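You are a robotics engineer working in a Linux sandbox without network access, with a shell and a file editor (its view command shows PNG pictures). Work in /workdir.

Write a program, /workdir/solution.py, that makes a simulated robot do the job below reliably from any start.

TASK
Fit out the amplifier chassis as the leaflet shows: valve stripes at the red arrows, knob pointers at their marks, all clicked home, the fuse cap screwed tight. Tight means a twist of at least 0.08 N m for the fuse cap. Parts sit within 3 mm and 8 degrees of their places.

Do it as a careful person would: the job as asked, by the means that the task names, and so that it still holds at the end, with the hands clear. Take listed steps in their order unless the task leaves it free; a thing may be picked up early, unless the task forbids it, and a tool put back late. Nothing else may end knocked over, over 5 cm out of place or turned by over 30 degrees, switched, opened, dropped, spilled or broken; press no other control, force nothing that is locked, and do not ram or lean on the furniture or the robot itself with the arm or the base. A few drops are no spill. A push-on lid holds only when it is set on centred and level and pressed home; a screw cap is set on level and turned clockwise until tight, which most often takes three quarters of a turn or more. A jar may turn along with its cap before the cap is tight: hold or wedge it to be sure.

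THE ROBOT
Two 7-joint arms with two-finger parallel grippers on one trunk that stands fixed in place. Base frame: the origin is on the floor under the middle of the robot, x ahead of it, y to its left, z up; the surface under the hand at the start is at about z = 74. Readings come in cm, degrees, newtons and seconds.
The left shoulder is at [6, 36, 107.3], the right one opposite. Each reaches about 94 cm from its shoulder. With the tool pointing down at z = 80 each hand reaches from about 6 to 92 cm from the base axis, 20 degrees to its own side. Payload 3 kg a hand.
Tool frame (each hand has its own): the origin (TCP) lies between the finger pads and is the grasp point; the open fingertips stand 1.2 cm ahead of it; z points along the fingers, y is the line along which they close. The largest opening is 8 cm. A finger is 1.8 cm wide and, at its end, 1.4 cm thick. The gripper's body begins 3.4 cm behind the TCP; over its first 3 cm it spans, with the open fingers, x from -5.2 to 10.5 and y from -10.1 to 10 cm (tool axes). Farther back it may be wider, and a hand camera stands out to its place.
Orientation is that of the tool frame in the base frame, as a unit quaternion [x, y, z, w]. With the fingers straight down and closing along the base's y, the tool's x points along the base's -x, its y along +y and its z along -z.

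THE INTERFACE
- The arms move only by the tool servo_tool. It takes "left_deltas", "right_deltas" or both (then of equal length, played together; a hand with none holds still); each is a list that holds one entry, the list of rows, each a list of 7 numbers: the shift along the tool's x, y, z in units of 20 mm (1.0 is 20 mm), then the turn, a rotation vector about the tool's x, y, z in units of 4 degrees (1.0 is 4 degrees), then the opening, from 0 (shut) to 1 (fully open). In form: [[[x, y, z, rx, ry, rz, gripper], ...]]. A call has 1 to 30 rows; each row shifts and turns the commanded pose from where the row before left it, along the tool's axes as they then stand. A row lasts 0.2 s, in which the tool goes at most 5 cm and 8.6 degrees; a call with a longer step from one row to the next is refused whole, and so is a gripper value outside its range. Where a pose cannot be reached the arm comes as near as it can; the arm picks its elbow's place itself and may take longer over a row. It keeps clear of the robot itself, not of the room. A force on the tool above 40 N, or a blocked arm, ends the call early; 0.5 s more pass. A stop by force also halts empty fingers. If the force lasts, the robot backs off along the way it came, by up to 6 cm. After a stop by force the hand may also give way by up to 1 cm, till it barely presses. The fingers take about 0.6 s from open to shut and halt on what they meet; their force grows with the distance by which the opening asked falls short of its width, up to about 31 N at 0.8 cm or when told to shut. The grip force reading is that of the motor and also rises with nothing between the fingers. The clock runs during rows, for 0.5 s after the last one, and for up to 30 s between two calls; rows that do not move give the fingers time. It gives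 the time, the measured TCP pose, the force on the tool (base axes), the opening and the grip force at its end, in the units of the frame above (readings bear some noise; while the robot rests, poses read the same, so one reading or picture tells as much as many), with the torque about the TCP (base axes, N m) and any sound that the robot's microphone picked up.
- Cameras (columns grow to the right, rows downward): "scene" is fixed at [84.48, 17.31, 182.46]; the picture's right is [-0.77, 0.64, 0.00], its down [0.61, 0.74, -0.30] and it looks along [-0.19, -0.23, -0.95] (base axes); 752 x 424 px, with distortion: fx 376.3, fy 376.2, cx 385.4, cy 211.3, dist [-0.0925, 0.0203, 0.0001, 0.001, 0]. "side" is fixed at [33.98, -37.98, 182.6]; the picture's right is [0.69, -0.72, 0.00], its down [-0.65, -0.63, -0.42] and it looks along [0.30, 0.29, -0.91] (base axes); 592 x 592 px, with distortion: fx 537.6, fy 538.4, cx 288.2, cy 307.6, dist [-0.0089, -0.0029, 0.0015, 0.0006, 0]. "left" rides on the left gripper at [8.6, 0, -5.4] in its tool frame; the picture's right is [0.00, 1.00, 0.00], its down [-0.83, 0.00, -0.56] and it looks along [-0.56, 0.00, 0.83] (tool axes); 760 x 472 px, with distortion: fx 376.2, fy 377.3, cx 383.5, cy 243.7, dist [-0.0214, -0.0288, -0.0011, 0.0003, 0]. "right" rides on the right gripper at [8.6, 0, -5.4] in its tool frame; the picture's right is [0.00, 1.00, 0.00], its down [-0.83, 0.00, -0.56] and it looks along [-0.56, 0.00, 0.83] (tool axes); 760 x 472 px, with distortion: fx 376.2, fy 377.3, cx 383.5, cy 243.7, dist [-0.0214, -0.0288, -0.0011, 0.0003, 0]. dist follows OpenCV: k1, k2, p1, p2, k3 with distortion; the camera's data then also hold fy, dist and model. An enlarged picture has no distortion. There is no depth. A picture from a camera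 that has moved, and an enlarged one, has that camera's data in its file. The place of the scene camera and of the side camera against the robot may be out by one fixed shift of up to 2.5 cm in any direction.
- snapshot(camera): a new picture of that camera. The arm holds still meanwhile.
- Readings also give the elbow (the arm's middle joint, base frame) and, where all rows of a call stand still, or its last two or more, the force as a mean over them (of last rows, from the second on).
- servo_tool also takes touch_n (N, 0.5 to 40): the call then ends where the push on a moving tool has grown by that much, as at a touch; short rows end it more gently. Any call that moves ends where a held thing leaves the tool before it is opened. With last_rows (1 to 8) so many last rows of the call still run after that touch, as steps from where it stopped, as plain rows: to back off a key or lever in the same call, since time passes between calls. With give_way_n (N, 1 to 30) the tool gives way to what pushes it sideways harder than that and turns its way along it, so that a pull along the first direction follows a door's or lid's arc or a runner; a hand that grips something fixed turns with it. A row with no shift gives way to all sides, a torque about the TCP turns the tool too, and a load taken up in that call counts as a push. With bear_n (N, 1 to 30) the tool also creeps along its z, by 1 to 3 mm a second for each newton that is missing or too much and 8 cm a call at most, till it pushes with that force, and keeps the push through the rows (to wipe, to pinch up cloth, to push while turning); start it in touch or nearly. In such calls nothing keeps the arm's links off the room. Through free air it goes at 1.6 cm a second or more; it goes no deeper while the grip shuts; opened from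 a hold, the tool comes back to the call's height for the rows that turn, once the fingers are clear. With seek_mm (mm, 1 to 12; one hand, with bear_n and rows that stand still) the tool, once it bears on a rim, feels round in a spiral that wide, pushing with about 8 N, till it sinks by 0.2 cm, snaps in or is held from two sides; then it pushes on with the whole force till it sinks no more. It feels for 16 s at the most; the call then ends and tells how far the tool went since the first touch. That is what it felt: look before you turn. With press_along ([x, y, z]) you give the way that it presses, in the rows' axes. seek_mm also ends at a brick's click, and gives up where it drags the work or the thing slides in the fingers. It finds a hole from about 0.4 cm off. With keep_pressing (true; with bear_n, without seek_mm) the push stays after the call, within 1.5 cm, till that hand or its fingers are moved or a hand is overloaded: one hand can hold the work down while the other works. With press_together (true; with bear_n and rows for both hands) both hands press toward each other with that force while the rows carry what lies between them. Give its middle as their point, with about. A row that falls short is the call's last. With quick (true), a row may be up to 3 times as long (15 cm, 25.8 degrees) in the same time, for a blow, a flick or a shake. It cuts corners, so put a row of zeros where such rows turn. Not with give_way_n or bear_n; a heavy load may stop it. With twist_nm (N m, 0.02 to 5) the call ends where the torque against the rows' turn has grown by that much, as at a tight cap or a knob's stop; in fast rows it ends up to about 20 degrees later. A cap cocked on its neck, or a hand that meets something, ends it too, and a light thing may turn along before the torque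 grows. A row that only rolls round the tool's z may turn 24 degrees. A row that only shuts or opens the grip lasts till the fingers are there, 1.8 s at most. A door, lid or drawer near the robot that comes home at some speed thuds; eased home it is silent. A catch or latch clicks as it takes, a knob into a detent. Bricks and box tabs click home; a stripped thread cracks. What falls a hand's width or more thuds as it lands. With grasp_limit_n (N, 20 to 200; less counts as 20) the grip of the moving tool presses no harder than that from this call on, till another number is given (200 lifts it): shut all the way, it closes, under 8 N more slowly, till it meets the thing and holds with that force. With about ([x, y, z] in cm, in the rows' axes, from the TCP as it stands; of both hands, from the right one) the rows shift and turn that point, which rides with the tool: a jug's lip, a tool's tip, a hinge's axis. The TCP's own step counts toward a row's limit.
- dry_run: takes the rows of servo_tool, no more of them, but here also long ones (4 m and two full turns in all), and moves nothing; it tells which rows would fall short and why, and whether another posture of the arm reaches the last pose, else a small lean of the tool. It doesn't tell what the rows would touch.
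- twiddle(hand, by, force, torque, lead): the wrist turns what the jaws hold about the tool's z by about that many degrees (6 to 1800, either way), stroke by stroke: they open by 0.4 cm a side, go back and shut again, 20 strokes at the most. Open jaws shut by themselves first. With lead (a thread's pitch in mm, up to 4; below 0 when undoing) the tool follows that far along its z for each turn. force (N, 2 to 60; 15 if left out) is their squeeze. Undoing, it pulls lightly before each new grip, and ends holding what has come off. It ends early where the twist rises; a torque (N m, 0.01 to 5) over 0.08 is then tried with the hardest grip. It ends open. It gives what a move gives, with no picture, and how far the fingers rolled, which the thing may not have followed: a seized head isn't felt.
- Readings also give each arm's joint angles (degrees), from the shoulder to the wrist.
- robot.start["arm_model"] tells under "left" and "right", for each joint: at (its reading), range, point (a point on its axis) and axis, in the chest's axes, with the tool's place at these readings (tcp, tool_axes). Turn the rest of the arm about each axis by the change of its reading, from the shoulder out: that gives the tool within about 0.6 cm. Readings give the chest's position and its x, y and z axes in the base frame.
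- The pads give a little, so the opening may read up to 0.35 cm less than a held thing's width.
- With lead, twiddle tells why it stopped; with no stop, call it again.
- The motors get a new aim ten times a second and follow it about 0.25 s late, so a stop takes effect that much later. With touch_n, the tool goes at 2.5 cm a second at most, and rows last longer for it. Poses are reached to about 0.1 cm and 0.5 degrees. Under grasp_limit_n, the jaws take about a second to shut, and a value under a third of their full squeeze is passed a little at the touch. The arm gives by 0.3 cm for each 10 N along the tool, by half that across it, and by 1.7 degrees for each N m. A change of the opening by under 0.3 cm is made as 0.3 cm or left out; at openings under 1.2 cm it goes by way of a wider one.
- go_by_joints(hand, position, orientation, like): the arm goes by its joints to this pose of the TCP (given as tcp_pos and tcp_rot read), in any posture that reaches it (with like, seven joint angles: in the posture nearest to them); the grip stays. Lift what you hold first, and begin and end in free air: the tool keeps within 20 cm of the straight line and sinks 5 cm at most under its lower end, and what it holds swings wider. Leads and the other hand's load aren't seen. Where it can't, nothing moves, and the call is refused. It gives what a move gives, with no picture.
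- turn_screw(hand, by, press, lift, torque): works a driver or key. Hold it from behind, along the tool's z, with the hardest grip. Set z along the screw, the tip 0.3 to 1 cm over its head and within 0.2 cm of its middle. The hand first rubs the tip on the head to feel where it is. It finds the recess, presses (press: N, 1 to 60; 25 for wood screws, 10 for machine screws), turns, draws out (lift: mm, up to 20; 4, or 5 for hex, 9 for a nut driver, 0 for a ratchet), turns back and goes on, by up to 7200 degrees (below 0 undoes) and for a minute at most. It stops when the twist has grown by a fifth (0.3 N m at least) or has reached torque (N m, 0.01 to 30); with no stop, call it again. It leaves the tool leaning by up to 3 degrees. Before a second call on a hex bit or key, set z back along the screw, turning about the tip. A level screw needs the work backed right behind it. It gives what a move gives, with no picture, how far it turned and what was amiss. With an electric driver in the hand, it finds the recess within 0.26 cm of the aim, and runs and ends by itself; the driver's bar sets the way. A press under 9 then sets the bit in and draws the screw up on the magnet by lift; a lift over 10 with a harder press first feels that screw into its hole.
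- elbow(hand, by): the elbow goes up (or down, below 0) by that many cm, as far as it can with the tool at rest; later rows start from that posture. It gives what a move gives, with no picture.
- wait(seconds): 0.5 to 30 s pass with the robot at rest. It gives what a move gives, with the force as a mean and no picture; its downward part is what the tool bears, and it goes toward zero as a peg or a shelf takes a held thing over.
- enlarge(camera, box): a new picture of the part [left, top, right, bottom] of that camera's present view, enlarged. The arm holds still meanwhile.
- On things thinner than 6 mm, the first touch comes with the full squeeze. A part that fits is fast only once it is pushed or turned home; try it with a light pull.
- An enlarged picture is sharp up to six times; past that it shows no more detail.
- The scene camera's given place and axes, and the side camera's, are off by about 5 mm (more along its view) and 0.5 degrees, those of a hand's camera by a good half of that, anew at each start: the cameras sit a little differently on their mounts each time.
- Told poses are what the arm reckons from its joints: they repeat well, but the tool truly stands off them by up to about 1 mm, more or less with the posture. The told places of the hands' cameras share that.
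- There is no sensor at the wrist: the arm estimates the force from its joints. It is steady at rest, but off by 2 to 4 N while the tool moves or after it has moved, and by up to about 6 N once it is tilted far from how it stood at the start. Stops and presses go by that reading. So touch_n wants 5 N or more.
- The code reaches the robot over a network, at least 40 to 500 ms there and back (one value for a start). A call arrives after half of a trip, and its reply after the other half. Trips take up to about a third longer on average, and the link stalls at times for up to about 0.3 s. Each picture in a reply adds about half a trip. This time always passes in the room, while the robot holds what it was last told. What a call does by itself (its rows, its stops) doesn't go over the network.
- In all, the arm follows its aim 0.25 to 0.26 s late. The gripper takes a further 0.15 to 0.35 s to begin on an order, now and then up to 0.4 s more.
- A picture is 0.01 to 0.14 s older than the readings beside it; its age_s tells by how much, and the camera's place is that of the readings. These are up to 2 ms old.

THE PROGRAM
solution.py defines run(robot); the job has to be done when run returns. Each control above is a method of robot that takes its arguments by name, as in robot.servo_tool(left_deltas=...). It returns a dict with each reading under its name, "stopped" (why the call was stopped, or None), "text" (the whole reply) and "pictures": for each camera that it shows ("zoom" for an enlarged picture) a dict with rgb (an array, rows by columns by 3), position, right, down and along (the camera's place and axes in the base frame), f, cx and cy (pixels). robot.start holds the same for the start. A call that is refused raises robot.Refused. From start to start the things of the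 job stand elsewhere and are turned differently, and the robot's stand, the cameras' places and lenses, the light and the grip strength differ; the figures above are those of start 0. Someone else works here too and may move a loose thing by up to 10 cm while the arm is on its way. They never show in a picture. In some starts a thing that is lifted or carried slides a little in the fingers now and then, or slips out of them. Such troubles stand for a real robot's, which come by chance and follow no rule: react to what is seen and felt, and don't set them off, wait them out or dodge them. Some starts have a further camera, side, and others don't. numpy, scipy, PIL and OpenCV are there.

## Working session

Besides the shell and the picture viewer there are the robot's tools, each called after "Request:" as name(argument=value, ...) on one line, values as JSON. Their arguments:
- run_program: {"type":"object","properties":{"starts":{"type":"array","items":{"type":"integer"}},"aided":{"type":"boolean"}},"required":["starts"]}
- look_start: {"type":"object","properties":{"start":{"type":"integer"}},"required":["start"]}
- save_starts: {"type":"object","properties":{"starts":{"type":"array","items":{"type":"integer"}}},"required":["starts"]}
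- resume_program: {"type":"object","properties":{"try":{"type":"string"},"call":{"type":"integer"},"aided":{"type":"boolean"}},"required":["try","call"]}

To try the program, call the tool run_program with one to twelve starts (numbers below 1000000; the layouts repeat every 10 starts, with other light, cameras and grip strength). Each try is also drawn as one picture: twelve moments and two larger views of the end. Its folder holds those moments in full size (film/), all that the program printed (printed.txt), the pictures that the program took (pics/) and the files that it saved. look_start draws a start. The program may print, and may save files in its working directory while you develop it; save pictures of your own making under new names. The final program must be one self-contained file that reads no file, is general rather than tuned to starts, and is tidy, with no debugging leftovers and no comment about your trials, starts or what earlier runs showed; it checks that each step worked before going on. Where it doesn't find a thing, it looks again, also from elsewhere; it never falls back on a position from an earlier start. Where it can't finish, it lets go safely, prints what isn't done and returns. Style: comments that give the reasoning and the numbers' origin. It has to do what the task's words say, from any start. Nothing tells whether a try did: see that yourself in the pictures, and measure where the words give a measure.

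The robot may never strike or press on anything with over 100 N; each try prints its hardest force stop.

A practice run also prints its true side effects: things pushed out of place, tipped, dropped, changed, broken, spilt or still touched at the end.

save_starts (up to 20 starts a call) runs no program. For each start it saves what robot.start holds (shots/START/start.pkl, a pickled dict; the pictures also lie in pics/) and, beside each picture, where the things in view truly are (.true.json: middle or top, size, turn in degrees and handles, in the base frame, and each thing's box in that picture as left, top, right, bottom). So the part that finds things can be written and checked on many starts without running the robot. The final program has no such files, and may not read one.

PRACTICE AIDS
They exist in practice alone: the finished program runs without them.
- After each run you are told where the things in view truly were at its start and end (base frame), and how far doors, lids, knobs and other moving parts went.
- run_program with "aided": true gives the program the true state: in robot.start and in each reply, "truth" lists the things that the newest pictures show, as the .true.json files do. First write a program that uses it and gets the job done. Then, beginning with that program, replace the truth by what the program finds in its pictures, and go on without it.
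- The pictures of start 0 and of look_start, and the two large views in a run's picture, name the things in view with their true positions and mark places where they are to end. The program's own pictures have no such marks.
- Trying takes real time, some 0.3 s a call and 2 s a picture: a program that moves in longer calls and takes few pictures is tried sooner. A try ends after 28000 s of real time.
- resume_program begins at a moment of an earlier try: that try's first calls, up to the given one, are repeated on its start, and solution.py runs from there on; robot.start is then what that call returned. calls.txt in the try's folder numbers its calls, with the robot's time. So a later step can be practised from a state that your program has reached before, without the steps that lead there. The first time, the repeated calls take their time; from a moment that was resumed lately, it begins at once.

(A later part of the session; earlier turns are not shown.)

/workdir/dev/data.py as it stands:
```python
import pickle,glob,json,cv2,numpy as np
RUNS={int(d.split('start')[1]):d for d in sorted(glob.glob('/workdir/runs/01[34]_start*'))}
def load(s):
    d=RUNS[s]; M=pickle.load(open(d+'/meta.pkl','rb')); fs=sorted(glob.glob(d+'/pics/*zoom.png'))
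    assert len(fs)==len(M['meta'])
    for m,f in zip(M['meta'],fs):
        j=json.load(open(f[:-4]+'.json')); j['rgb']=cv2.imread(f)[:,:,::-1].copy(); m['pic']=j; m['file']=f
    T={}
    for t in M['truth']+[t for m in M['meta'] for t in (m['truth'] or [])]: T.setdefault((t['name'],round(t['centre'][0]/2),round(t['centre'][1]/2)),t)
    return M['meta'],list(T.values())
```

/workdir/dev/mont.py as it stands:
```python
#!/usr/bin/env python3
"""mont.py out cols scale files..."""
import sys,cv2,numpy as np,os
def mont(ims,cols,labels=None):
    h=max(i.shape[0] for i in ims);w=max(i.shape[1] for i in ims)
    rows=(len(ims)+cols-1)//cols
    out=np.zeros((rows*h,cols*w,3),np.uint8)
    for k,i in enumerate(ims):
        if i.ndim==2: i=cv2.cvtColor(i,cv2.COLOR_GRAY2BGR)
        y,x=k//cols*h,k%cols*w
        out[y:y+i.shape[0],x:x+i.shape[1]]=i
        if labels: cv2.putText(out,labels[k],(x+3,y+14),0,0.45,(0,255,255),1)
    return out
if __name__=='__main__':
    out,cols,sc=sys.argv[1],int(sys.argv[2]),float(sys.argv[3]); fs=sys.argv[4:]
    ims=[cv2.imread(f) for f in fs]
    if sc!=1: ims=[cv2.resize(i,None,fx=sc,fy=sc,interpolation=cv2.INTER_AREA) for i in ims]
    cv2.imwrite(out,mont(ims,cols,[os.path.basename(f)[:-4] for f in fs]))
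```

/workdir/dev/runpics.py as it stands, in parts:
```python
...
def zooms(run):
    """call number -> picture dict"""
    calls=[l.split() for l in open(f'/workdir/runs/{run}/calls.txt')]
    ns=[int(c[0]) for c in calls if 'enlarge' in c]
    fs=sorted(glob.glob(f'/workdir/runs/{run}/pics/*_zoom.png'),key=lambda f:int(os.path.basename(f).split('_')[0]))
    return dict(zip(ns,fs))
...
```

```bash
cd /workdir && cat dev/runpics.py dev/env.py | head -70; python3 - <<'E'
exec(open('/workdir/dev/runpics.py').read())
ims=[]
for run,n in (('030_start11',506),('030_start11',519),('030_start11',546),('030_start14',678),('030_start14',683),('030_start14',701)):
    im=cv2.imread(zooms(run)[n]); im=(255*(im/255.)**0.5).astype(np.uint8); ims.append(im[20:460,150:610])
cv2.imwrite('/workdir/pics/a.png',mont(ims,3,['']*6))
E
```

```text
exec(open("/workdir/dev/env.py").read())
import json,re
def zooms(run):
    """call number -> picture dict"""
    calls=[l.split() for l in open(f'/workdir/runs/{run}/calls.txt')]
    ns=[int(c[0]) for c in calls if 'enlarge' in c]
    fs=sorted(glob.glob(f'/workdir/runs/{run}/pics/*_zoom.png'),key=lambda f:int(os.path.basename(f).split('_')[0]))
    return dict(zip(ns,fs))
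def pic(f):
    d=json.load(open(f[:-3]+'json')); d['rgb']=cv2.imread(f)[:,:,::-1].copy(); return d
import pickle
def run_arms(run):
    A={}
    for f in sorted(glob.glob(f'/workdir/runs/{run}/k*.pkl')):
        d=pickle.load(open(f,'rb'))
        if d['side'] not in A: a=A[d['side']]=FakeArm(d['side']); a.mount,a.white,a.load=d['mount'],d['white'],None; a.lens=np.linalg.inv(d['tool'])@d['told']
    return A
def run_view(run,n,target,cache={}):
    if run not in cache: cache[run]=zooms(run),run_arms(run),{int(l.split()[0]):l for l in open(f'/workdir/runs/{run}/calls.txt')}
    Z,A,C=cache[run]; arm=A['left' if 'left' in C[n] else 'right']; v=View(pic(Z[n]),arm,np.asarray(target,float)); return v
def kept(run,name='held'):
    Z=zooms(run)
    for f in sorted(glob.glob(f'/workdir/runs/{run}/k*_{name}.pkl')):
        d=pickle.load(open(f,'rb')); a=FakeArm(d['side']); a.mount,a.white,a.tool,a.load=d['mount'],d['white'],d['tool'],None
        v=View(pic(Z[d['n']]),a,place_of(d['guess']))
        for finger in np.split(fingers(d['opening'] + 0.1), 2): v.hide(carry(v.tool, finger * [1.15, 1.0, 1.0] + 0.1 * UP))
        yield d,v,{q.kind.name:q.kind for q in SEATS}[d['kind']]
import sys,glob,time; sys.path.insert(0,'/workdir/dev')
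from data import load,RUNS
from mont import mont
for f in sorted(glob.glob('/workdir/src/[0-9]*.py')): exec(compile(open(f).read(),f,'exec'))
class FakeArm:
    def __init__(s,side): s.side=side; s.mount=np.eye(4); s.white=np.ones(3); s.tool=None
def views_of(s):
    M,T=load(s); arms={k:FakeArm(k) for k in('left','right')}; V=[]
    for m in M:
        v=View(m['pic'],arms[m['side']],m['target']); v.tag=m['tag']; v.tool=m['tool']; v.file=m['file']; v.target=m['target']
        for sg in(-1,1): v.hide(carry(m['tool'],np.r_[corners((-1.1,1.1),(sg*3.9,sg*5.6),(1.35,-1)),corners((-1.3,1.3),(sg*3.9,sg*7),(-3.5,-2))]))
        V.append(v)
    return V,T,arms
def draw(v,items,gain=1.0):
    im=np.ascontiguousarray((255*np.clip(v.rgb[:,:,::-1]*gain/255.,0,1)**0.8).astype(np.uint8))
    for shape,pose,*c in items:
        X,T,w=v.outline(shape,pose[None])
        for u in v.project(X[0][w[0]>0]):
            if abs(u).max()<3000: cv2.circle(im,(int(u[0]*16),int(u[1]*16)),20,c[0] if c else (0,255,0),-1,cv2.LINE_AA,4)
    return im
def crop(v,im,X,cm,size=260):
    u=v.project(np.array([X]))[0]; h=cm*v.f/norm(X-place_of(v.camera))/2; k=size/(2*h)
    return cv2.warpAffine(im,np.array([[k,0,-(u[0]-h)*k],[0,k,-(u[1]-h)*k]]),(size,size),flags=cv2.INTER_AREA if k<1 else cv2.INTER_CUBIC)
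import os; DEBUG=os.environ.get('DEBUG')
```

View /workdir/pics/a.png

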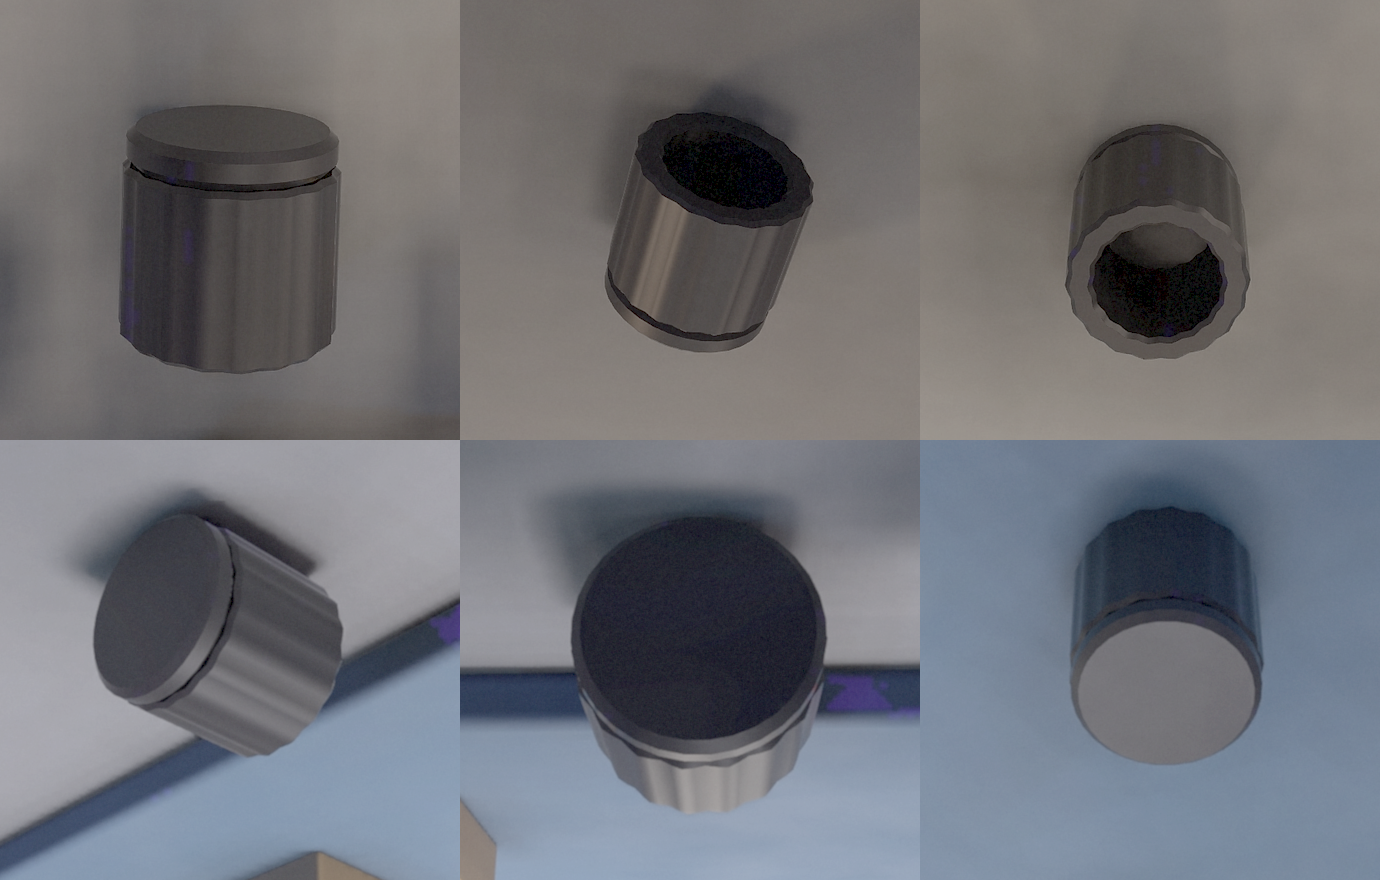

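```bash
cd /workdir && wc -l src/*.py dev/devtail.py && cat src/10_base.py src/20_shapes.py
```

```text
   109 src/10_base.py
   126 src/20_shapes.py
   156 src/25_things.py
   240 src/30_view.py
   447 src/40_bench.py
   211 src/50_arm.py
   305 src/60_plan.py
   141 src/70_scout.py
   298 src/80_job.py
   114 dev/devtail.py
  2147 total
"""Fit out the valve amplifier chassis.

Lengths are in cm, angles in degrees, forces in N.  A pose is a 4 x 4 matrix in the base frame.
"""
import contextlib
import copy
import itertools
import re
from dataclasses import dataclass
from functools import cached_property, lru_cache

import cv2
import numpy as np
from scipy import linalg, ndimage, sparse
from scipy.spatial.transform import Rotation

# ---------------------------------------------------------------------------------------------
# Geometry (most helpers take stacks of vectors or poses as well as single ones)
# ---------------------------------------------------------------------------------------------

UP = np.array([0.0, 0.0, 1.0])
DOWN = np.diag([-1.0, 1.0, -1.0])  # tool axes with the fingers down, closing along the base's y
CELL = 0.2                         # side of a cell of the height maps
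CORNER = np.array([10.0, -90.0])   # they cover all that the hands can reach on the table
MAP_SIZE = (550, 900)


def norm(v):
    return np.linalg.norm(v, axis=-1)


def unit(v):
    return v / np.maximum(norm(v), 1e-9)[..., None]


def dot(a, b):
    return np.sum(a * b, axis=-1)


def wrap(degrees):
    return (degrees + 180.0) % 360.0 - 180.0


def heading(degrees):
    """The level unit vector at this angle from the base's x."""
    angle = np.radians(degrees)
    return np.stack([np.cos(angle), np.sin(angle), np.zeros_like(angle)], axis=-1)


def bearing(v):
    return np.degrees(np.arctan2(v[..., 1], v[..., 0]))


def angle_between(a, b):
    return np.degrees(np.arccos(np.clip(dot(unit(a), unit(b)), -1.0, 1.0)))


def turn(vector):
    """The rotation matrix of a rotation vector in degrees."""
    vector = np.asarray(vector, float)
    matrices = Rotation.from_rotvec(vector.reshape(-1, 3), degrees=True).as_matrix()
    return matrices.reshape(vector.shape + (3,))


def yawed(degrees):
    return turn(np.multiply.outer(degrees, UP))


def swing(a, b):
    """The rotation vector of the shortest turn from direction a to direction b."""
    axis = np.cross(a, b) + [1e-7, 0.0, 0.0]  # opposite directions need some axis too
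    return unit(axis) * angle_between(a, b)[..., None]


def frame(axes=np.eye(3), place=np.zeros(3)):
    axes, place = np.asarray(axes, float), np.asarray(place, float)
    pose = np.zeros(np.broadcast_shapes(axes.shape[:-2], place.shape[:-1]) + (4, 4))
    pose[..., :3, :3], pose[..., :3, 3], pose[..., 3, 3] = axes, place, 1.0
    return pose


def place_of(pose):
    return pose[..., :3, 3]


def axis_of(pose):
    return pose[..., :3, 2]


def shifted(pose, by):
    return frame(pose[..., :3, :3], place_of(pose) + by)


def carry(pose, points):
    """Points given in a pose's own frame, in the frame that the pose is given in."""
    return np.asarray(points) @ np.swapaxes(pose[..., :3, :3], -1, -2) + place_of(pose)[..., None, :]


def grid(*axes):
    return np.stack(np.meshgrid(*axes, indexing="ij"), axis=-1).reshape(-1, len(axes)).astype(float)


def corners(x, y, z):
    return grid(x, y, z)


def cells_of(points):
    index = np.rint((points[..., :2] - CORNER) / CELL).astype(int)
    return np.clip(index[..., 0], 0, MAP_SIZE[0] - 1), np.clip(index[..., 1], 0, MAP_SIZE[1] - 1)


# ---------------------------------------------------------------------------------------------
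# Shapes.  Each one tells which edges and which coloured patches an eye at a given place sees.
# ---------------------------------------------------------------------------------------------

# Colours as (hue, its tolerance, least and most saturation, least and most lightness).  Hue and
# saturation are the angle and length of (log R/G, log B/G) after white balance; lightness is the
# log of the brightness over that of the surroundings.  The limits hold nine tenths of each paint.
PAINTS = {"red": (0, 22, 0.35, 9, -9, 9), "orange": (-43, 20, 0.45, 9, -9, 9), "yellow": (-80, 15, 0.4, 9, -9, 9),
          "green": (-150, 25, 0.35, 9, -9, 9), "blue": (130, 17, 0.36, 9, -9, 9), "mat": (143, 18, 0.14, 0.4, -9, 9),
          "wood": (-57, 16, 0.24, 0.55, -9, 9), "grey": (0, 999, -9, 0.25, -9, 9), "dark": (0, 999, -9, 0.5, -9, -0.3),
          "cream": (0, 999, -9, 0.18, 0.2, 9), "mirror": (0, 999, -9, 0.42, -9, 9)}
COLOURS = list(PAINTS)


def circle(x, y, z, radius, count=16):
    """Points on a level circle, each with the direction of the edge there."""
    angles = (np.arange(count) + 0.5) * 360.0 / count
    return np.c_[[x, y, z] + radius * heading(angles), heading(angles + 90.0)]


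def line(a, b, count=12):
    a, b = np.asarray(a, float), np.asarray(b, float)
    shares = (np.arange(count)[:, None] + 0.5) / count
    return np.c_[a + shares * (b - a), np.tile(unit(b - a), (count, 1))]


def rectangle(x, y, z, spacing=1.0):
    loop = [(x[0], y[0], z), (x[1], y[0], z), (x[1], y[1], z), (x[0], y[1], z)]
    return np.concatenate([line(a, b, max(3, int(norm(np.subtract(a, b)) / spacing)))
                           for a, b in zip(loop, loop[1:] + loop[:1])])


class Flat:
    """A thing whose edges stay where they are for any eye above it."""
    sinks = False

    def __init__(self, edges, paint=()):
        self.wire = np.concatenate(edges)
        self.length = 2 * norm(self.wire[:, :3]).max()
        self.colours = np.array([COLOURS.index(colour) for colour, spots in paint for _ in spots], int)
        self.spots = np.array([spot for _, spots in paint for spot in spots], float).reshape(-1, 3)

    def edges(self, eyes):
        wire = np.broadcast_to(self.wire, (len(eyes),) + self.wire.shape)
        return wire[..., :3], wire[..., 3:], np.ones(wire.shape[:2])

    def patches(self, eyes):
        spots = np.broadcast_to(self.spots, (len(eyes),) + self.spots.shape)
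        return spots, self.colours, np.ones(spots.shape[:2])


class Turned:
    """A body of revolution.  Its frame is at its middle, with z towards the end that goes up.

    Heights are given from its foot.  solids and glass: (from, to, radius) of opaque and of clear
    cylinders; rings: (height, radius) of visible circles; dome: (height, radius) of the base of a
    round top; paint: (colour, from, to, radius) of a wall, or of a face where from equals to.
    One that sinks is partly hidden by the hole or clamp that it stands in.
    """

    def __init__(self, length, solids, rings, paint, glass=(), dome=None, sinks=False):
        self.length, self.dome, self.sinks = length, dome, sinks
        self.solids = list(solids)
        if dome:  # the cylinder inside the dome stands for it where it hides things
            self.solids.append((dome[0], (dome[0] + length) / 2, 0.86 * dome[1]))
        self.walls = np.array([(z, r, min(1.0, (z1 - z0) / 2.0)) for z0, z1, r in [*solids, *glass]
                               for z in np.linspace(z0, z1, 2 * int(3 + z1 - z0) + 1)[1::2]])
        self.rings = np.concatenate([circle(0, 0, z, r) for z, r in rings])
        spots = []
        for colour, z0, z1, r in paint:
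            if z0 == z1:
                outward = UP if z0 > length / 2 else -UP
                spots += [(COLOURS.index(colour), *(r * side + z0 * UP), *outward, r * r)
                          for side in heading(np.array([45.0, 135.0, 225.0, 315.0]))]
            else:
                spots += [(COLOURS.index(colour), *(r * side + z * UP), *side, r * (z1 - z0) / 4)
                          for side in heading(np.array([-45.0, 0.0, 45.0])) for z in np.linspace(z0, z1, 7)[1::2]]
        self.spots = np.array(spots)

    def _facing(self, eyes):
        """Work in a frame at the foot that is spun so that the eye lies over its +x."""
        eye = np.c_[norm(eyes[:, :2]), np.zeros(len(eyes)), eyes[:, 2] + self.length / 2]
        return eye[:, None], frame(yawed(bearing(eyes)), -UP * self.length / 2)

    def _in_sight(self, points, eye):
        """False where the line from a point to the eye runs through one of the solids."""
        ray = eye - points
        rise = np.where(np.abs(ray[..., 2]) < 1e-6, 1e-6, ray[..., 2])
        nearest = -dot(points[..., :2], ray[..., :2]) / np.maximum(dot(ray[..., :2], ray[..., :2]), 1e-9)
        clear = np.ones(ray.shape[:-1], bool)
        for z0, z1, radius in self.solids:
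            a, b = (z0 + 0.02 - points[..., 2]) / rise, (z1 - 0.02 - points[..., 2]) / rise
            enter, leave = np.maximum(np.minimum(a, b), 0.0), np.maximum(a, b)
            share = np.clip(nearest, enter, np.maximum(enter, leave))[..., None]
            clear &= (leave <= enter) | (norm((points + share * ray)[..., :2]) > radius - 0.02)
        return clear

    def edges(self, eyes):
        eye, spun = self._facing(eyes)
        z, r, share = self.walls.T
        grazing = np.degrees(np.arccos(np.minimum(r / np.maximum(eye[..., 0], 1e-6), 1.0)))
        foreshortened = share * unit(eye)[..., 0] * (grazing > 0)
        pieces = [(r[:, None] * heading(side * grazing) + np.outer(z, UP), UP, foreshortened) for side in (-1, 1)]
        pieces.append((self.rings[:, :3], self.rings[:, 3:], np.ones((len(eyes), len(self.rings)))))
        if self.dome:
            # Squeezed along z the dome is part of a unit sphere, whose outline is a circle.
            base, radius = self.dome
            stretch = np.array([radius, radius, self.length - base])
            sight = (eye - base * UP) / stretch
            far = norm(sight)[..., None]
            side = np.array([0.0, 1.0, 0.0])
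            over = np.cross(sight / far, side)
            cos, sin = heading(np.linspace(20.0, 160.0, 8)).T[:2, :, None]
            rim = sight / far ** 2 + np.sqrt(1 - far ** -2.0) * (cos * side + sin * over)
            pieces.append((rim * stretch + base * UP, unit((cos * over - sin * side) * stretch), rim[..., 2] > 0))
        points, tangents = (np.concatenate([np.broadcast_to(p[k], p[2].shape + (3,)) for p in pieces], 1) for k in (0, 1))
        weights = np.concatenate([p[2] for p in pieces], 1) * self._in_sight(points, eye)
        return carry(spun, points), tangents @ np.swapaxes(spun[:, :3, :3], 1, 2), weights

    def patches(self, eyes):
        eye, spun = self._facing(eyes)
        points, outward, area = self.spots[:, 1:4], self.spots[:, 4:7], self.spots[:, 7]
        weights = area * np.maximum(dot(unit(eye - points), outward), 0.0) * self._in_sight(points, eye)
        return carry(spun, points), self.spots[:, 0].astype(int), weights
```

```bash
cd /workdir && cat src/25_things.py src/30_view.py
```

```text
# ---------------------------------------------------------------------------------------------
# The things of the job.  Their sizes were measured in close pictures from the hands' cameras.
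# ---------------------------------------------------------------------------------------------

@dataclass(eq=False)
class Kind:
    name: str
    shape: Turned
    body: tuple              # (from, to, radius) of the stretches of its hull, from the foot up
    stations: tuple          # heights on its axis at which the fingers may take it
    sunk: float = 0.0        # how deep its foot lies under the top of the holder that it comes in
    mark: str = ""           # "stripe" or "pointer"; that lies on the +x side of the part's frame
    ink: int = 1             # 1 for a light mark, -1 for a dark one
    stands: bool = True      # whether it can stand on its foot
    topsy: bool = False      # and on its head

    @property
    def length(self):
        return self.shape.length

    @property
    def radius(self):
        return max(radius for _, _, radius in self.body)

    @cached_property
    def skin(self):
        """Points all over its hull, closer together than the cells of a height map."""
        hoops = [(z, radius) for z0, z1, radius in self.body for z in np.linspace(z0, z1, 2 + int((z1 - z0) / 0.12))]
        hoops += [(z, r) for z0, z1, radius in self.body for z in (z0, z1) for r in np.arange(0.0, radius, 0.12)]
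        return np.concatenate([circle(0, 0, z - self.length / 2, radius, 80)[:, :3] for z, radius in hoops])

    def foot(self, pose):
        return place_of(pose) - self.length / 2 * axis_of(pose)

    def hull(self, pose):
        """Points on hoops around it."""
        rims = [circle(0, 0, z - self.length / 2, radius, 12)[:, :3]
                for z0, z1, radius in self.body for z in np.linspace(z0, z1, 2 + int((z1 - z0) / 1.5))]
        return carry(pose, np.concatenate(rims))


def large_valve(name, length, colour):
    low, high = 3.1 + np.multiply([0.197, 0.745], length - 3.1)  # the mica discs at the ends of its anode
    dome = length - 0.58
    shape = Turned(length, solids=[(1.21, 3.09, 1.58), (low, high, 0.86)], glass=[(3.14, dome, 1.36)], dome=(dome, 1.36),
                   rings=[(1.21, 1.58), (3.09, 1.58), (3.14, 1.36), (low, 1.25), (high, 1.25), (dome, 1.36)],
                   paint=[(colour, 1.21, 3.09, 1.58)])
    return Kind(name, shape, ((0.0, 1.2, 1.0), (1.2, 3.1, 1.58), (3.1, length, 1.38)),
                stations=(length - 1.5, length - 2.5, length / 2), sunk=1.15, mark="stripe")


def knob(name, colour, length=1.8, radius=1.13, bore=0.35, **more):
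    shape = Turned(length, solids=[(0.0, length - 0.45, radius), (length - 0.45, length - 0.03, radius - 0.04)],
                   rings=[(0.0, bore), (0.0, radius), (length - 0.45, radius), (length - 0.03, radius - 0.04)],
                   paint=[(colour, length, length, 0.7), (colour.replace("cream", "grey"), 0.0, length - 0.2, radius)])
    return Kind(name, shape, ((0.0, length, radius),), stations=(length - 0.7, length - 0.3), topsy=True, **more)


OUTPUT_VALVE = large_valve("output valve", 9.3, "dark")
RECTIFIER = large_valve("rectifier valve", 7.7, "orange")
SMALL_VALVE = Kind("small valve",
                   Turned(5.7, solids=[(1.75, 4.46, 0.62)], glass=[(0.7, 5.3, 0.96)], dome=(5.3, 0.96),
                          rings=[(1.75, 0.9), (4.46, 0.9), (5.3, 0.96)], paint=[("mirror", 1.9, 4.3, 0.62)]),
                   ((0.0, 0.7, 0.6), (0.7, 5.7, 0.98)), stations=(4.5, 3.7, 2.9), sunk=0.7)
CAN = Kind("screening can",
           Turned(6.5, solids=[(0.0, 6.5, 1.38)], paint=[("mirror", 0.5, 6.0, 1.38), ("mirror", 6.5, 6.5, 0.95)],
                  rings=[(0.0, 1.38), (0.0, 1.17), (6.17, 1.38), (6.5, 1.37), (6.5, 0.49)]),
           ((0.0, 6.5, 1.39),), stations=(5.3, 4.3, 3.3), topsy=True)
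CAPACITOR = Kind("filter capacitor",
                 Turned(5.8, solids=[(0.06, 5.55, 1.74)], sinks=True, paint=[("blue", 0.3, 4.4, 1.74), ("yellow", 4.8, 5.0, 1.74)],
                        rings=[(0.06, 1.74), (4.64, 1.74), (5.15, 1.74), (5.55, 1.74), (5.8, 1.35)]),
                 ((0.0, 5.8, 1.75),), stations=(4.6, 3.8, 2.9), topsy=True)
FUSE = Kind("fuse",
            Turned(3.2, solids=[(0.0, 0.5, 0.3), (2.7, 3.2, 0.3)], glass=[(0.5, 2.7, 0.28)], sinks=True,
                   rings=[(z, 0.3) for z in (0.0, 0.5, 2.7, 3.2)], paint=[("mirror", 0.0, 0.5, 0.3), ("mirror", 2.7, 3.2, 0.3)]),
            ((0.0, 3.2, 0.3),), stations=(3.0,), sunk=1.2, stands=False)
FUSE_CAP = knob("fuse cap", "dark", length=2.15, radius=1.17, bore=0.8)
KNOBS = [knob(f"{name} knob", colour, mark="pointer", ink=ink) for name, colour, ink in
         [("red", "red", 1), ("blue", "blue", 1), ("green", "green", 1), ("yellow", "yellow", -1), ("white", "cream", -1)]]


@dataclass(eq=False)
class Seat:
    kind: Kind
    spot: tuple              # on the chassis' top, in the chassis' frame
    mouth: float             # height over the top at which the part's foot first meets something
    depth: float             # height of its foot over the top when it is home
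    entered: float           # a light push leaves it under this height over its home only if it is past all rims
    facing: float = None     # where its mark has to point, from the chassis' x
    clicks: bool = True
    lean: float = 5.5        # how far it may lean there

    def pose(self, chassis, foot=None, spin=None):
        """The part's pose when home, or with its foot at another height or with another spin."""
        height = (self.depth if foot is None else foot) + self.kind.length / 2
        return chassis @ frame(yawed((self.facing or 0.0) if spin is None else spin), [*self.spot, height])


# The chassis' frame is at the middle of its top, with x from the knobs to the large valves.
LARGE_SOCKETS = [(5.6, 12.5), (5.6, 6.0), (5.6, -0.5)]
SMALL_SOCKETS = [(-1.8, 12.5), (-1.8, 6.5), (-1.8, 0.5)]
CLAMPS = [(-1.8, -5.8), (-1.8, -12.4)]
SHAFTS = [(-7.3, 13.0 - 5.3 * k) for k in range(5)]
HOLDER = (-7.6, -13.5)
FITTINGS = [(LARGE_SOCKETS, 1.75, 1.25), (SMALL_SOCKETS, 1.15, 0.85), (CLAMPS, 2.15, 1.5), (SHAFTS, 0.5, 1.45),
            ([HOLDER], 0.8, 2.2)]  # with their radii and heights
TRANSFORMER = ((2.8, 10.0), (-15.0, -6.5), (0.0, 6.1))

# The leaflet's steps, in its order.  Stripes face the arrows in front of the sockets; the knobs'
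# marks lie behind them.  The heights were felt with the parts; a valve's pins bind as high up as
# its socket's rim, so that only the firm push tells whether they have entered.
SEATS = [*(Seat(kind, spot, 1.24, 0.35, 1.3, 180.0) for kind, spot in zip((OUTPUT_VALVE, OUTPUT_VALVE, RECTIFIER), LARGE_SOCKETS)),
         *(Seat(SMALL_VALVE, spot, 0.84, 0.35, 1.0, lean=2.5) for spot in SMALL_SOCKETS),  # or the can won't go over it
         *(Seat(CAN, spot, 6.05, 0.15, 0.45) for spot in SMALL_SOCKETS),
         *(Seat(CAPACITOR, spot, 1.5, 0.1, 1.28) for spot in CLAMPS),
         Seat(FUSE, HOLDER, 2.2, 0.1, 0.8, clicks=False, lean=12.0), Seat(FUSE_CAP, HOLDER, 3.3, 1.52, 0.55, clicks=False, lean=12.0),
         *(Seat(kind, spot, 1.42, 0.4, 0.5, 0.0) for kind, spot in zip(KNOBS, SHAFTS))]

CHASSIS = Flat([*(circle(*spot, 0.07, r) for spot in SHAFTS for r in (1.569, 1.248)),
                *(circle(*spot, 1.31, r) for spot in LARGE_SOCKETS for r in (1.686, 0.957)),
                *(circle(*spot, 0.91, r) for spot in SMALL_SOCKETS for r in (1.109, 0.647)),
                *(circle(*spot, 1.56, r) for spot in CLAMPS for r in (2.084, 1.847)),
                line((-5.14, -15, 0.07), (-5.14, 15, 0.07), 20)])
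CHASSIS_OUTLINE = Flat([rectangle((-10, 10), (-16, 16), 0.0), line((-5.14, -15, 0), (-5.14, 15, 0), 30),
                        *(circle(*spot, 0.0, 1.4, 8) for spot in SHAFTS),
                        *(circle(*spot, 1.24, 0.96, 8) for spot in LARGE_SOCKETS),
                        *(circle(*spot, 1.49, 1.85, 12) for spot in CLAMPS)])
CHASSIS_HEIGHT, MAT_HEIGHT = 4.5, 0.8


@dataclass(eq=False)
class Holder:
    """A wooden block with holes, in which parts come.  Its frame is at the middle of its top."""
    width: float
    length: float
    height: float
    holes: tuple
    bore: float
    takes: tuple

    @cached_property
    def shape(self):
        x, y = self.width / 2, self.length / 2
        spots = grid([0.5 - x, x - 0.5], np.linspace(0.5 - y, y - 0.5, 8), [0.0])
        return Flat([rectangle((-x, x), (-y, y), 0.0, 0.5)], [("wood", spots)])


HOLDERS = [Holder(5.4, 21.0, 1.4, (-7.0, 0.0, 7.0), 1.1, (OUTPUT_VALVE, RECTIFIER)),
           Holder(5.0, 21.0, 1.2, (-7.0, 0.0, 7.0), 0.7, (SMALL_VALVE,)),
           Holder(3.6, 3.6, 1.2, (0.0,), 0.4, (FUSE,))]

# An A3 sheet that leans back by 30 degrees; its frame is on the table under the middle of its foot.
LEAFLET_CORNERS = np.array([(0.0, -21.0, 1.0), (0.0, 21.0, 1.0), (14.85, 21.0, 26.7), (14.85, -21.0, 26.7)])
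LEAFLET = Flat([line(a, b, 30) for a, b in zip(LEAFLET_CORNERS, np.roll(LEAFLET_CORNERS, 1, 0))])


# ---------------------------------------------------------------------------------------------
# Pictures, and fitting shapes to them
# ---------------------------------------------------------------------------------------------

def sample(image, pixels):
    """Bilinear values of an image at an array of (column, row); zero outside it."""
    flat = np.clip(pixels.reshape(-1, 2), -9.0, 9999.0).astype(np.float32)
    padded = np.concatenate([flat, np.zeros((-len(flat) % 512 + 512, 2), np.float32)])  # remap wants a 2-d map
    values = cv2.remap(image, padded.reshape(-1, 512, 2), None, cv2.INTER_LINEAR)
    return values.reshape((-1,) + image.shape[2:])[:len(flat)].reshape(pixels.shape[:-1] + image.shape[2:])


class View:
    """An undistorted picture from a hand's camera, with the pose it was taken from."""

    def __init__(self, picture, arm, target):
        self.arm, self.tool, self.rgb, self.f = arm, arm.tool, picture["rgb"], picture["f"]
        self.centre = np.array([picture["cx"], picture["cy"]]) - 0.5  # array indices name pixel middles
        self.told = frame(np.transpose([picture[k] for k in ("right", "down", "along")]), picture["position"])
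        self.scale = self.f / norm(target - place_of(self.told))  # pixels per cm at the target
        self.clear = np.zeros(self.rgb.shape[:2], np.uint8)
        self.clear[3:-3, 3:-3] = 1
        self.floor = None                                        # a height map of the tops that have holes
        # The square root evens out the grain between bright and shaded parts of a picture.
        smooth = cv2.GaussianBlur(np.sqrt(self.rgb.astype(np.float32) + 4.0), (0, 0), 0.9)
        gx, gy = (cv2.Sobel(smooth, cv2.CV_32F, dx, 1 - dx, scale=0.125) for dx in (1, 0))
        self.slopes = np.dstack([dot(gx, gx), dot(gx, gy), dot(gy, gy)])
        # Most of a picture is plain, so a low quantile of its slope measures the grain.
        self.faint = max(0.05, 3.5 * np.sqrt(np.quantile((self.slopes[..., 0] + self.slopes[..., 2])[::4, ::4], 0.3)))

    @property
    def camera(self):
        return self.told @ self.arm.mount

    def copy(self):
        """The same picture, from which other things can be struck."""
        twin = copy.copy(self)
        twin.clear = self.clear.copy()
        return twin

    @cached_property
    def paints(self):
        """For each of the colours how well each pixel fits it, 0 to 1, at half the size."""
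        small = cv2.pyrDown(self.rgb)
        around = cv2.medianBlur(cv2.resize(small.max(2), None, fx=0.25, fy=0.25, interpolation=cv2.INTER_AREA), 21)
        red, green, blue = np.log(small / self.arm.white + 8.0).astype(np.float32).transpose(2, 0, 1)
        hue, saturation = np.degrees(np.arctan2(blue - green, red - green)), np.hypot(blue - green, red - green)
        light = np.log((small.max(2) + 8.0) / (cv2.resize(around, hue.shape[::-1]) + 8.0)).astype(np.float32)
        inside = [np.minimum.reduce([(within - np.abs(wrap(hue - tone))) / 10, (saturation - pale) / 0.1,
                                     (rich - saturation) / 0.1, (light - dim) / 0.2, (bright - light) / 0.2])
                  for tone, within, pale, rich, dim, bright in PAINTS.values()]
        return np.clip(np.array(inside) + 0.5, 0.0, 1.0).astype(np.float16)

    @cached_property
    def layers(self):
        """Half-size maps for a coarse search: nearness to an edge for 8 directions, then the colours."""
        maps, slopes = [], cv2.pyrDown(self.slopes)
        for along in heading(np.arange(8) * 22.5).astype(np.float32):
            steep = self.contrast(slopes, along) ** 2
            near = grown = steep / (steep + self.faint ** 2) * self.clear[::2, ::2]
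            for step in range(1, 6):
                grown = cv2.dilate(grown, cv2.getStructuringElement(step % 2, (3, 3)))
                near = np.maximum(near, grown * (1 - step / 7))
            maps.append(near)
        return (255 * np.concatenate([maps, self.paints])).astype(np.uint8)

    def project(self, points):
        camera = self.camera
        local = (points - place_of(camera)) @ camera[:3, :3]
        return self.centre + self.f * local[..., :2] / np.maximum(local[..., 2:], 0.5)

    def shows(self, points):
        return sample(self.clear, self.project(points)) > 0

    def covers(self, poses, shape):
        """For which of these poses the shape is at least partly in the picture."""
        off = np.abs(self.project(place_of(poses)) - np.array(self.clear.shape[::-1]) / 2)
        return np.all(off < np.array(self.clear.shape[::-1]) / 2 + shape.length / 2 * self.scale, axis=-1)

    def hide(self, points):
        """Leave out of all fits what lies behind the convex hull of these points."""
        hull = cv2.convexHull(np.clip(self.project(points), -5000, 5000).astype(np.int32))
        cv2.fillConvexPoly(self.clear, hull, 0)

    def exposed(self, shape, poses, points):
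        """False for those points of an upright shape that lie inside the hole or clamp it stands in."""
        if not shape.sinks or self.floor is None:
            return True
        return (points[..., 2] > self.floor[cells_of(place_of(poses))][:, None] - 0.1) | (poses[:, 2, 2:3] < 0.9)

    def outline(self, shape, poses):
        """The edge points of a shape at each of these poses, their directions and weights."""
        eyes = carry(np.linalg.inv(poses), [place_of(self.camera)])[:, 0]
        points, tangents, weights = shape.edges(eyes)
        points = carry(poses, points)
        return points, tangents @ np.swapaxes(poses[:, :3, :3], 1, 2), weights * self.exposed(shape, poses, points)

    def coat(self, shape, poses):
        """The painted spots of a shape at each of these poses, their colours and weights."""
        eyes = carry(np.linalg.inv(poses), [place_of(self.camera)])[:, 0]
        points, colours, weights = shape.patches(eyes)
        points = carry(poses, points)
        return points, np.broadcast_to(colours, weights.shape), weights * self.exposed(shape, poses, points)

    def lookup(self, maps, points, layers, weights, offsets=np.zeros((1, 3))):
        """Weighted sums of map values, and of the weights in sight, for each pose and each offset of it."""
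        pose, point = np.nonzero(weights > 0)
        camera = self.camera
        x, y, z = (((points[pose, point] - place_of(camera)) @ camera[:3, :3]).T.astype(np.float32)[:, :, None]
                   + (offsets @ camera[:3, :3]).T.astype(np.float32)[:, None])
        z = np.float32(self.f / 2) / np.maximum(z, 0.5)
        column, row = (np.clip(a * z + np.float32(c / 2 + 0.5), 0, size - 1).astype(np.int32)
                       for a, c, size in zip((x, y), self.centre, maps.shape[:0:-1]))
        pixel = row * maps.shape[2] + column
        seen = np.ascontiguousarray(self.clear[::2, ::2]).take(pixel).astype(np.float32)
        values = maps.take(pixel + (layers[pose, point] * maps[0].size)[:, None]) * seen
        summing = sparse.csr_matrix((weights[pose, point], (pose, np.arange(len(pose)))), (len(points), len(pose)))
        return np.array([summing @ values, summing @ seen])

    @staticmethod
    def contrast(slopes, along):
        """How steeply the colour changes across a direction; nil for edges 35 degrees off it."""
        x, y = along[..., 0], along[..., 1]
        lengthwise = slopes[..., 0] * x * x + 2 * slopes[..., 1] * x * y + slopes[..., 2] * y * y
        return np.sqrt(np.maximum(slopes[..., 0] + slopes[..., 2] - 3 * lengthwise, 0.0))

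    def match(self, points, tangents, reach):
        """For each edge point the likeliest edge in the picture within reach.

        Gives the direction in which the point would have to move, how far, and a strength 0 to 1.
        """
        across = unit(np.cross(tangents, points - place_of(self.camera)))
        here = self.project(points)
        sideways = (self.project(points + 0.01 * across) - here) / 0.01
        along = unit(self.project(points + 0.01 * tangents) - here)
        count = int(np.clip(reach * self.scale, 2, 24)) + 1
        offsets = np.arange(-count, count + 1, dtype=np.float32) * reach / (count - 1)
        pixels = here[..., None, :].astype(np.float32) + offsets[:, None] * sideways[..., None, :].astype(np.float32)
        steep = self.contrast(sample(self.slopes, pixels), along[..., None, :].astype(np.float32))
        before, peak, after = steep[..., :-2], steep[..., 1:-1], steep[..., 2:]
        merit = (peak > before) * (peak >= after) * peak / (peak + 3 * self.faint) * np.exp(-(offsets[1:-1] / reach) ** 2)
        best = merit.argmax(-1)[..., None]
        before, peak, after, merit = (np.take_along_axis(a, best, -1)[..., 0] for a in (before, peak, after, merit))
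        between = np.clip(0.5 * (before - after) / np.minimum(before - 2 * peak + after, -1e-6), -0.5, 0.5)
        distance = offsets[best[..., 0] + 1] + between * (offsets[1] - offsets[0])
        return across, distance, (merit > 0) * peak ** 2 / (peak ** 2 + self.faint ** 2)

    def pulls(self, shape, poses, reach):
        """What this picture says about a small move (shift, turn in radians) of each pose.

        Gives the normal equations of a robust fit, and the points and directions behind them.
        """
        points, tangents, weights = self.outline(shape, poses)
        weights = weights * self.shows(points)
        across, distance, strength = self.match(points, tangents, reach)
        levers = np.concatenate([across, np.cross(points - place_of(poses)[:, None], across)], -1)
        # Neighbouring points share their errors: count each as if it were good to 0.1 cm.
        weights = weights * strength / (1 + (distance / (0.4 * reach)) ** 2) / 0.1 ** 2
        weighted = np.swapaxes(levers * weights[..., None], 1, 2)
        return weighted @ levers, (weighted @ distance[..., None])[..., 0]


def moved(poses, step):
    return frame(turn(np.degrees(step[..., 3:])) @ poses[..., :3, :3], place_of(poses) + step[..., :3])


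def doubt(shift, tilt, axes=np.eye(3)):
    """The information in a guess that is good to these cm and degrees along and about the axes."""
    information = np.zeros((6, 6))
    information[:3, :3] = axes / np.square(np.broadcast_to(shift, 3)) @ axes.T
    information[3:, 3:] = axes / np.square(np.radians(np.broadcast_to(tilt, 3))) @ axes.T
    return information


def refine(views, shape, poses, prior, reaches=(0.5, 0.35, 0.2, 0.12, 0.12)):
    """Pull a stack of guessed poses onto the edges in the views, with a narrowing search."""
    poses, travelled = poses.copy(), np.zeros((len(poses), 6))
    prior = np.broadcast_to(prior, (len(poses), 6, 6))
    for reach in reaches:
        matrix, vector = prior.copy(), -(prior @ travelled[..., None])[..., 0]
        for view in views:
            near = view.covers(poses, shape)
            if near.any():
                more = view.pulls(shape, poses[near], reach)
                matrix[near] += more[0]
                vector[near] += more[1]
        step = np.linalg.solve(matrix, vector[..., None])[..., 0]
        poses, travelled = moved(poses, step), travelled + step
    return poses


def verdict(edges, paint, enough):
    """A score from 0 to 1 out of the (fitting, seen) sums.  What is hardly seen scores little."""
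    return edges[0] / np.maximum(edges[1], enough) * (0.5 + 0.5 * (paint[0] + 0.08) / (paint[1] + 0.1))


def sweep(views, shape, poses, offsets):
    """Coarse scores of a shape for each pose, shifted by each offset."""
    edges, paint = np.zeros((2, 2, len(poses), len(offsets)))
    whole = 1.0
    for view in views:
        points, tangents, weights = view.outline(shape, poses)
        whole = np.maximum(whole, weights.sum(1, keepdims=True))
        along = view.project(points + 0.01 * tangents) - view.project(points)
        edges += view.lookup(view.layers, points, np.rint(bearing(along) / 22.5).astype(int) % 8, weights, offsets)
        points, colours, weights = view.coat(shape, poses)
        paint += view.lookup(view.layers, points, colours + 8, weights, offsets)
    edges[0] /= 255
    paint[0] /= 255
    return verdict(edges, paint, whole * min(1.5, 0.6 * len(views) + 0.1))


def agreement(views, shape, poses, reach=0.12):
    """Fine scores of a shape at these poses."""
    edges, paint = np.zeros((2, 2, len(poses)))
    whole = np.ones(len(poses))
    for view in views:
        near = view.covers(poses, shape)
        if near.any():
            # Each picture may be out by about a millimetre against the others.
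            own = refine([view], shape, poses[near], doubt(0.08, 0.5), (2 * reach, 1.2 * reach))
            points, tangents, weights = view.outline(shape, own)
            whole[near] = np.maximum(whole[near], weights.sum(1))
            weights = weights * view.shows(points)
            edges[:, near] += [dot(weights, view.match(points, tangents, reach)[2]), weights.sum(1)]
            paint[:, near] += view.lookup(view.paints, *view.coat(shape, own))[..., 0]
    return verdict(edges, paint, whole * min(1.5, 0.6 * len(views) + 0.1))


def distinct(poses, scores, most, apart=1.0, turned=25.0, axis=2):
    """The indices of the best poses, leaving out those that are much like a better one."""
    order, chosen = np.argsort(-scores), []
    while len(order) and len(chosen) < most:
        best = poses[order[0]]
        chosen.append(order[0])
        order = order[(norm(place_of(poses[order]) - place_of(best)) > apart)
                      | (angle_between(poses[order, :3, axis], best[:3, axis]) > turned)]
    return np.array(chosen, int)
```

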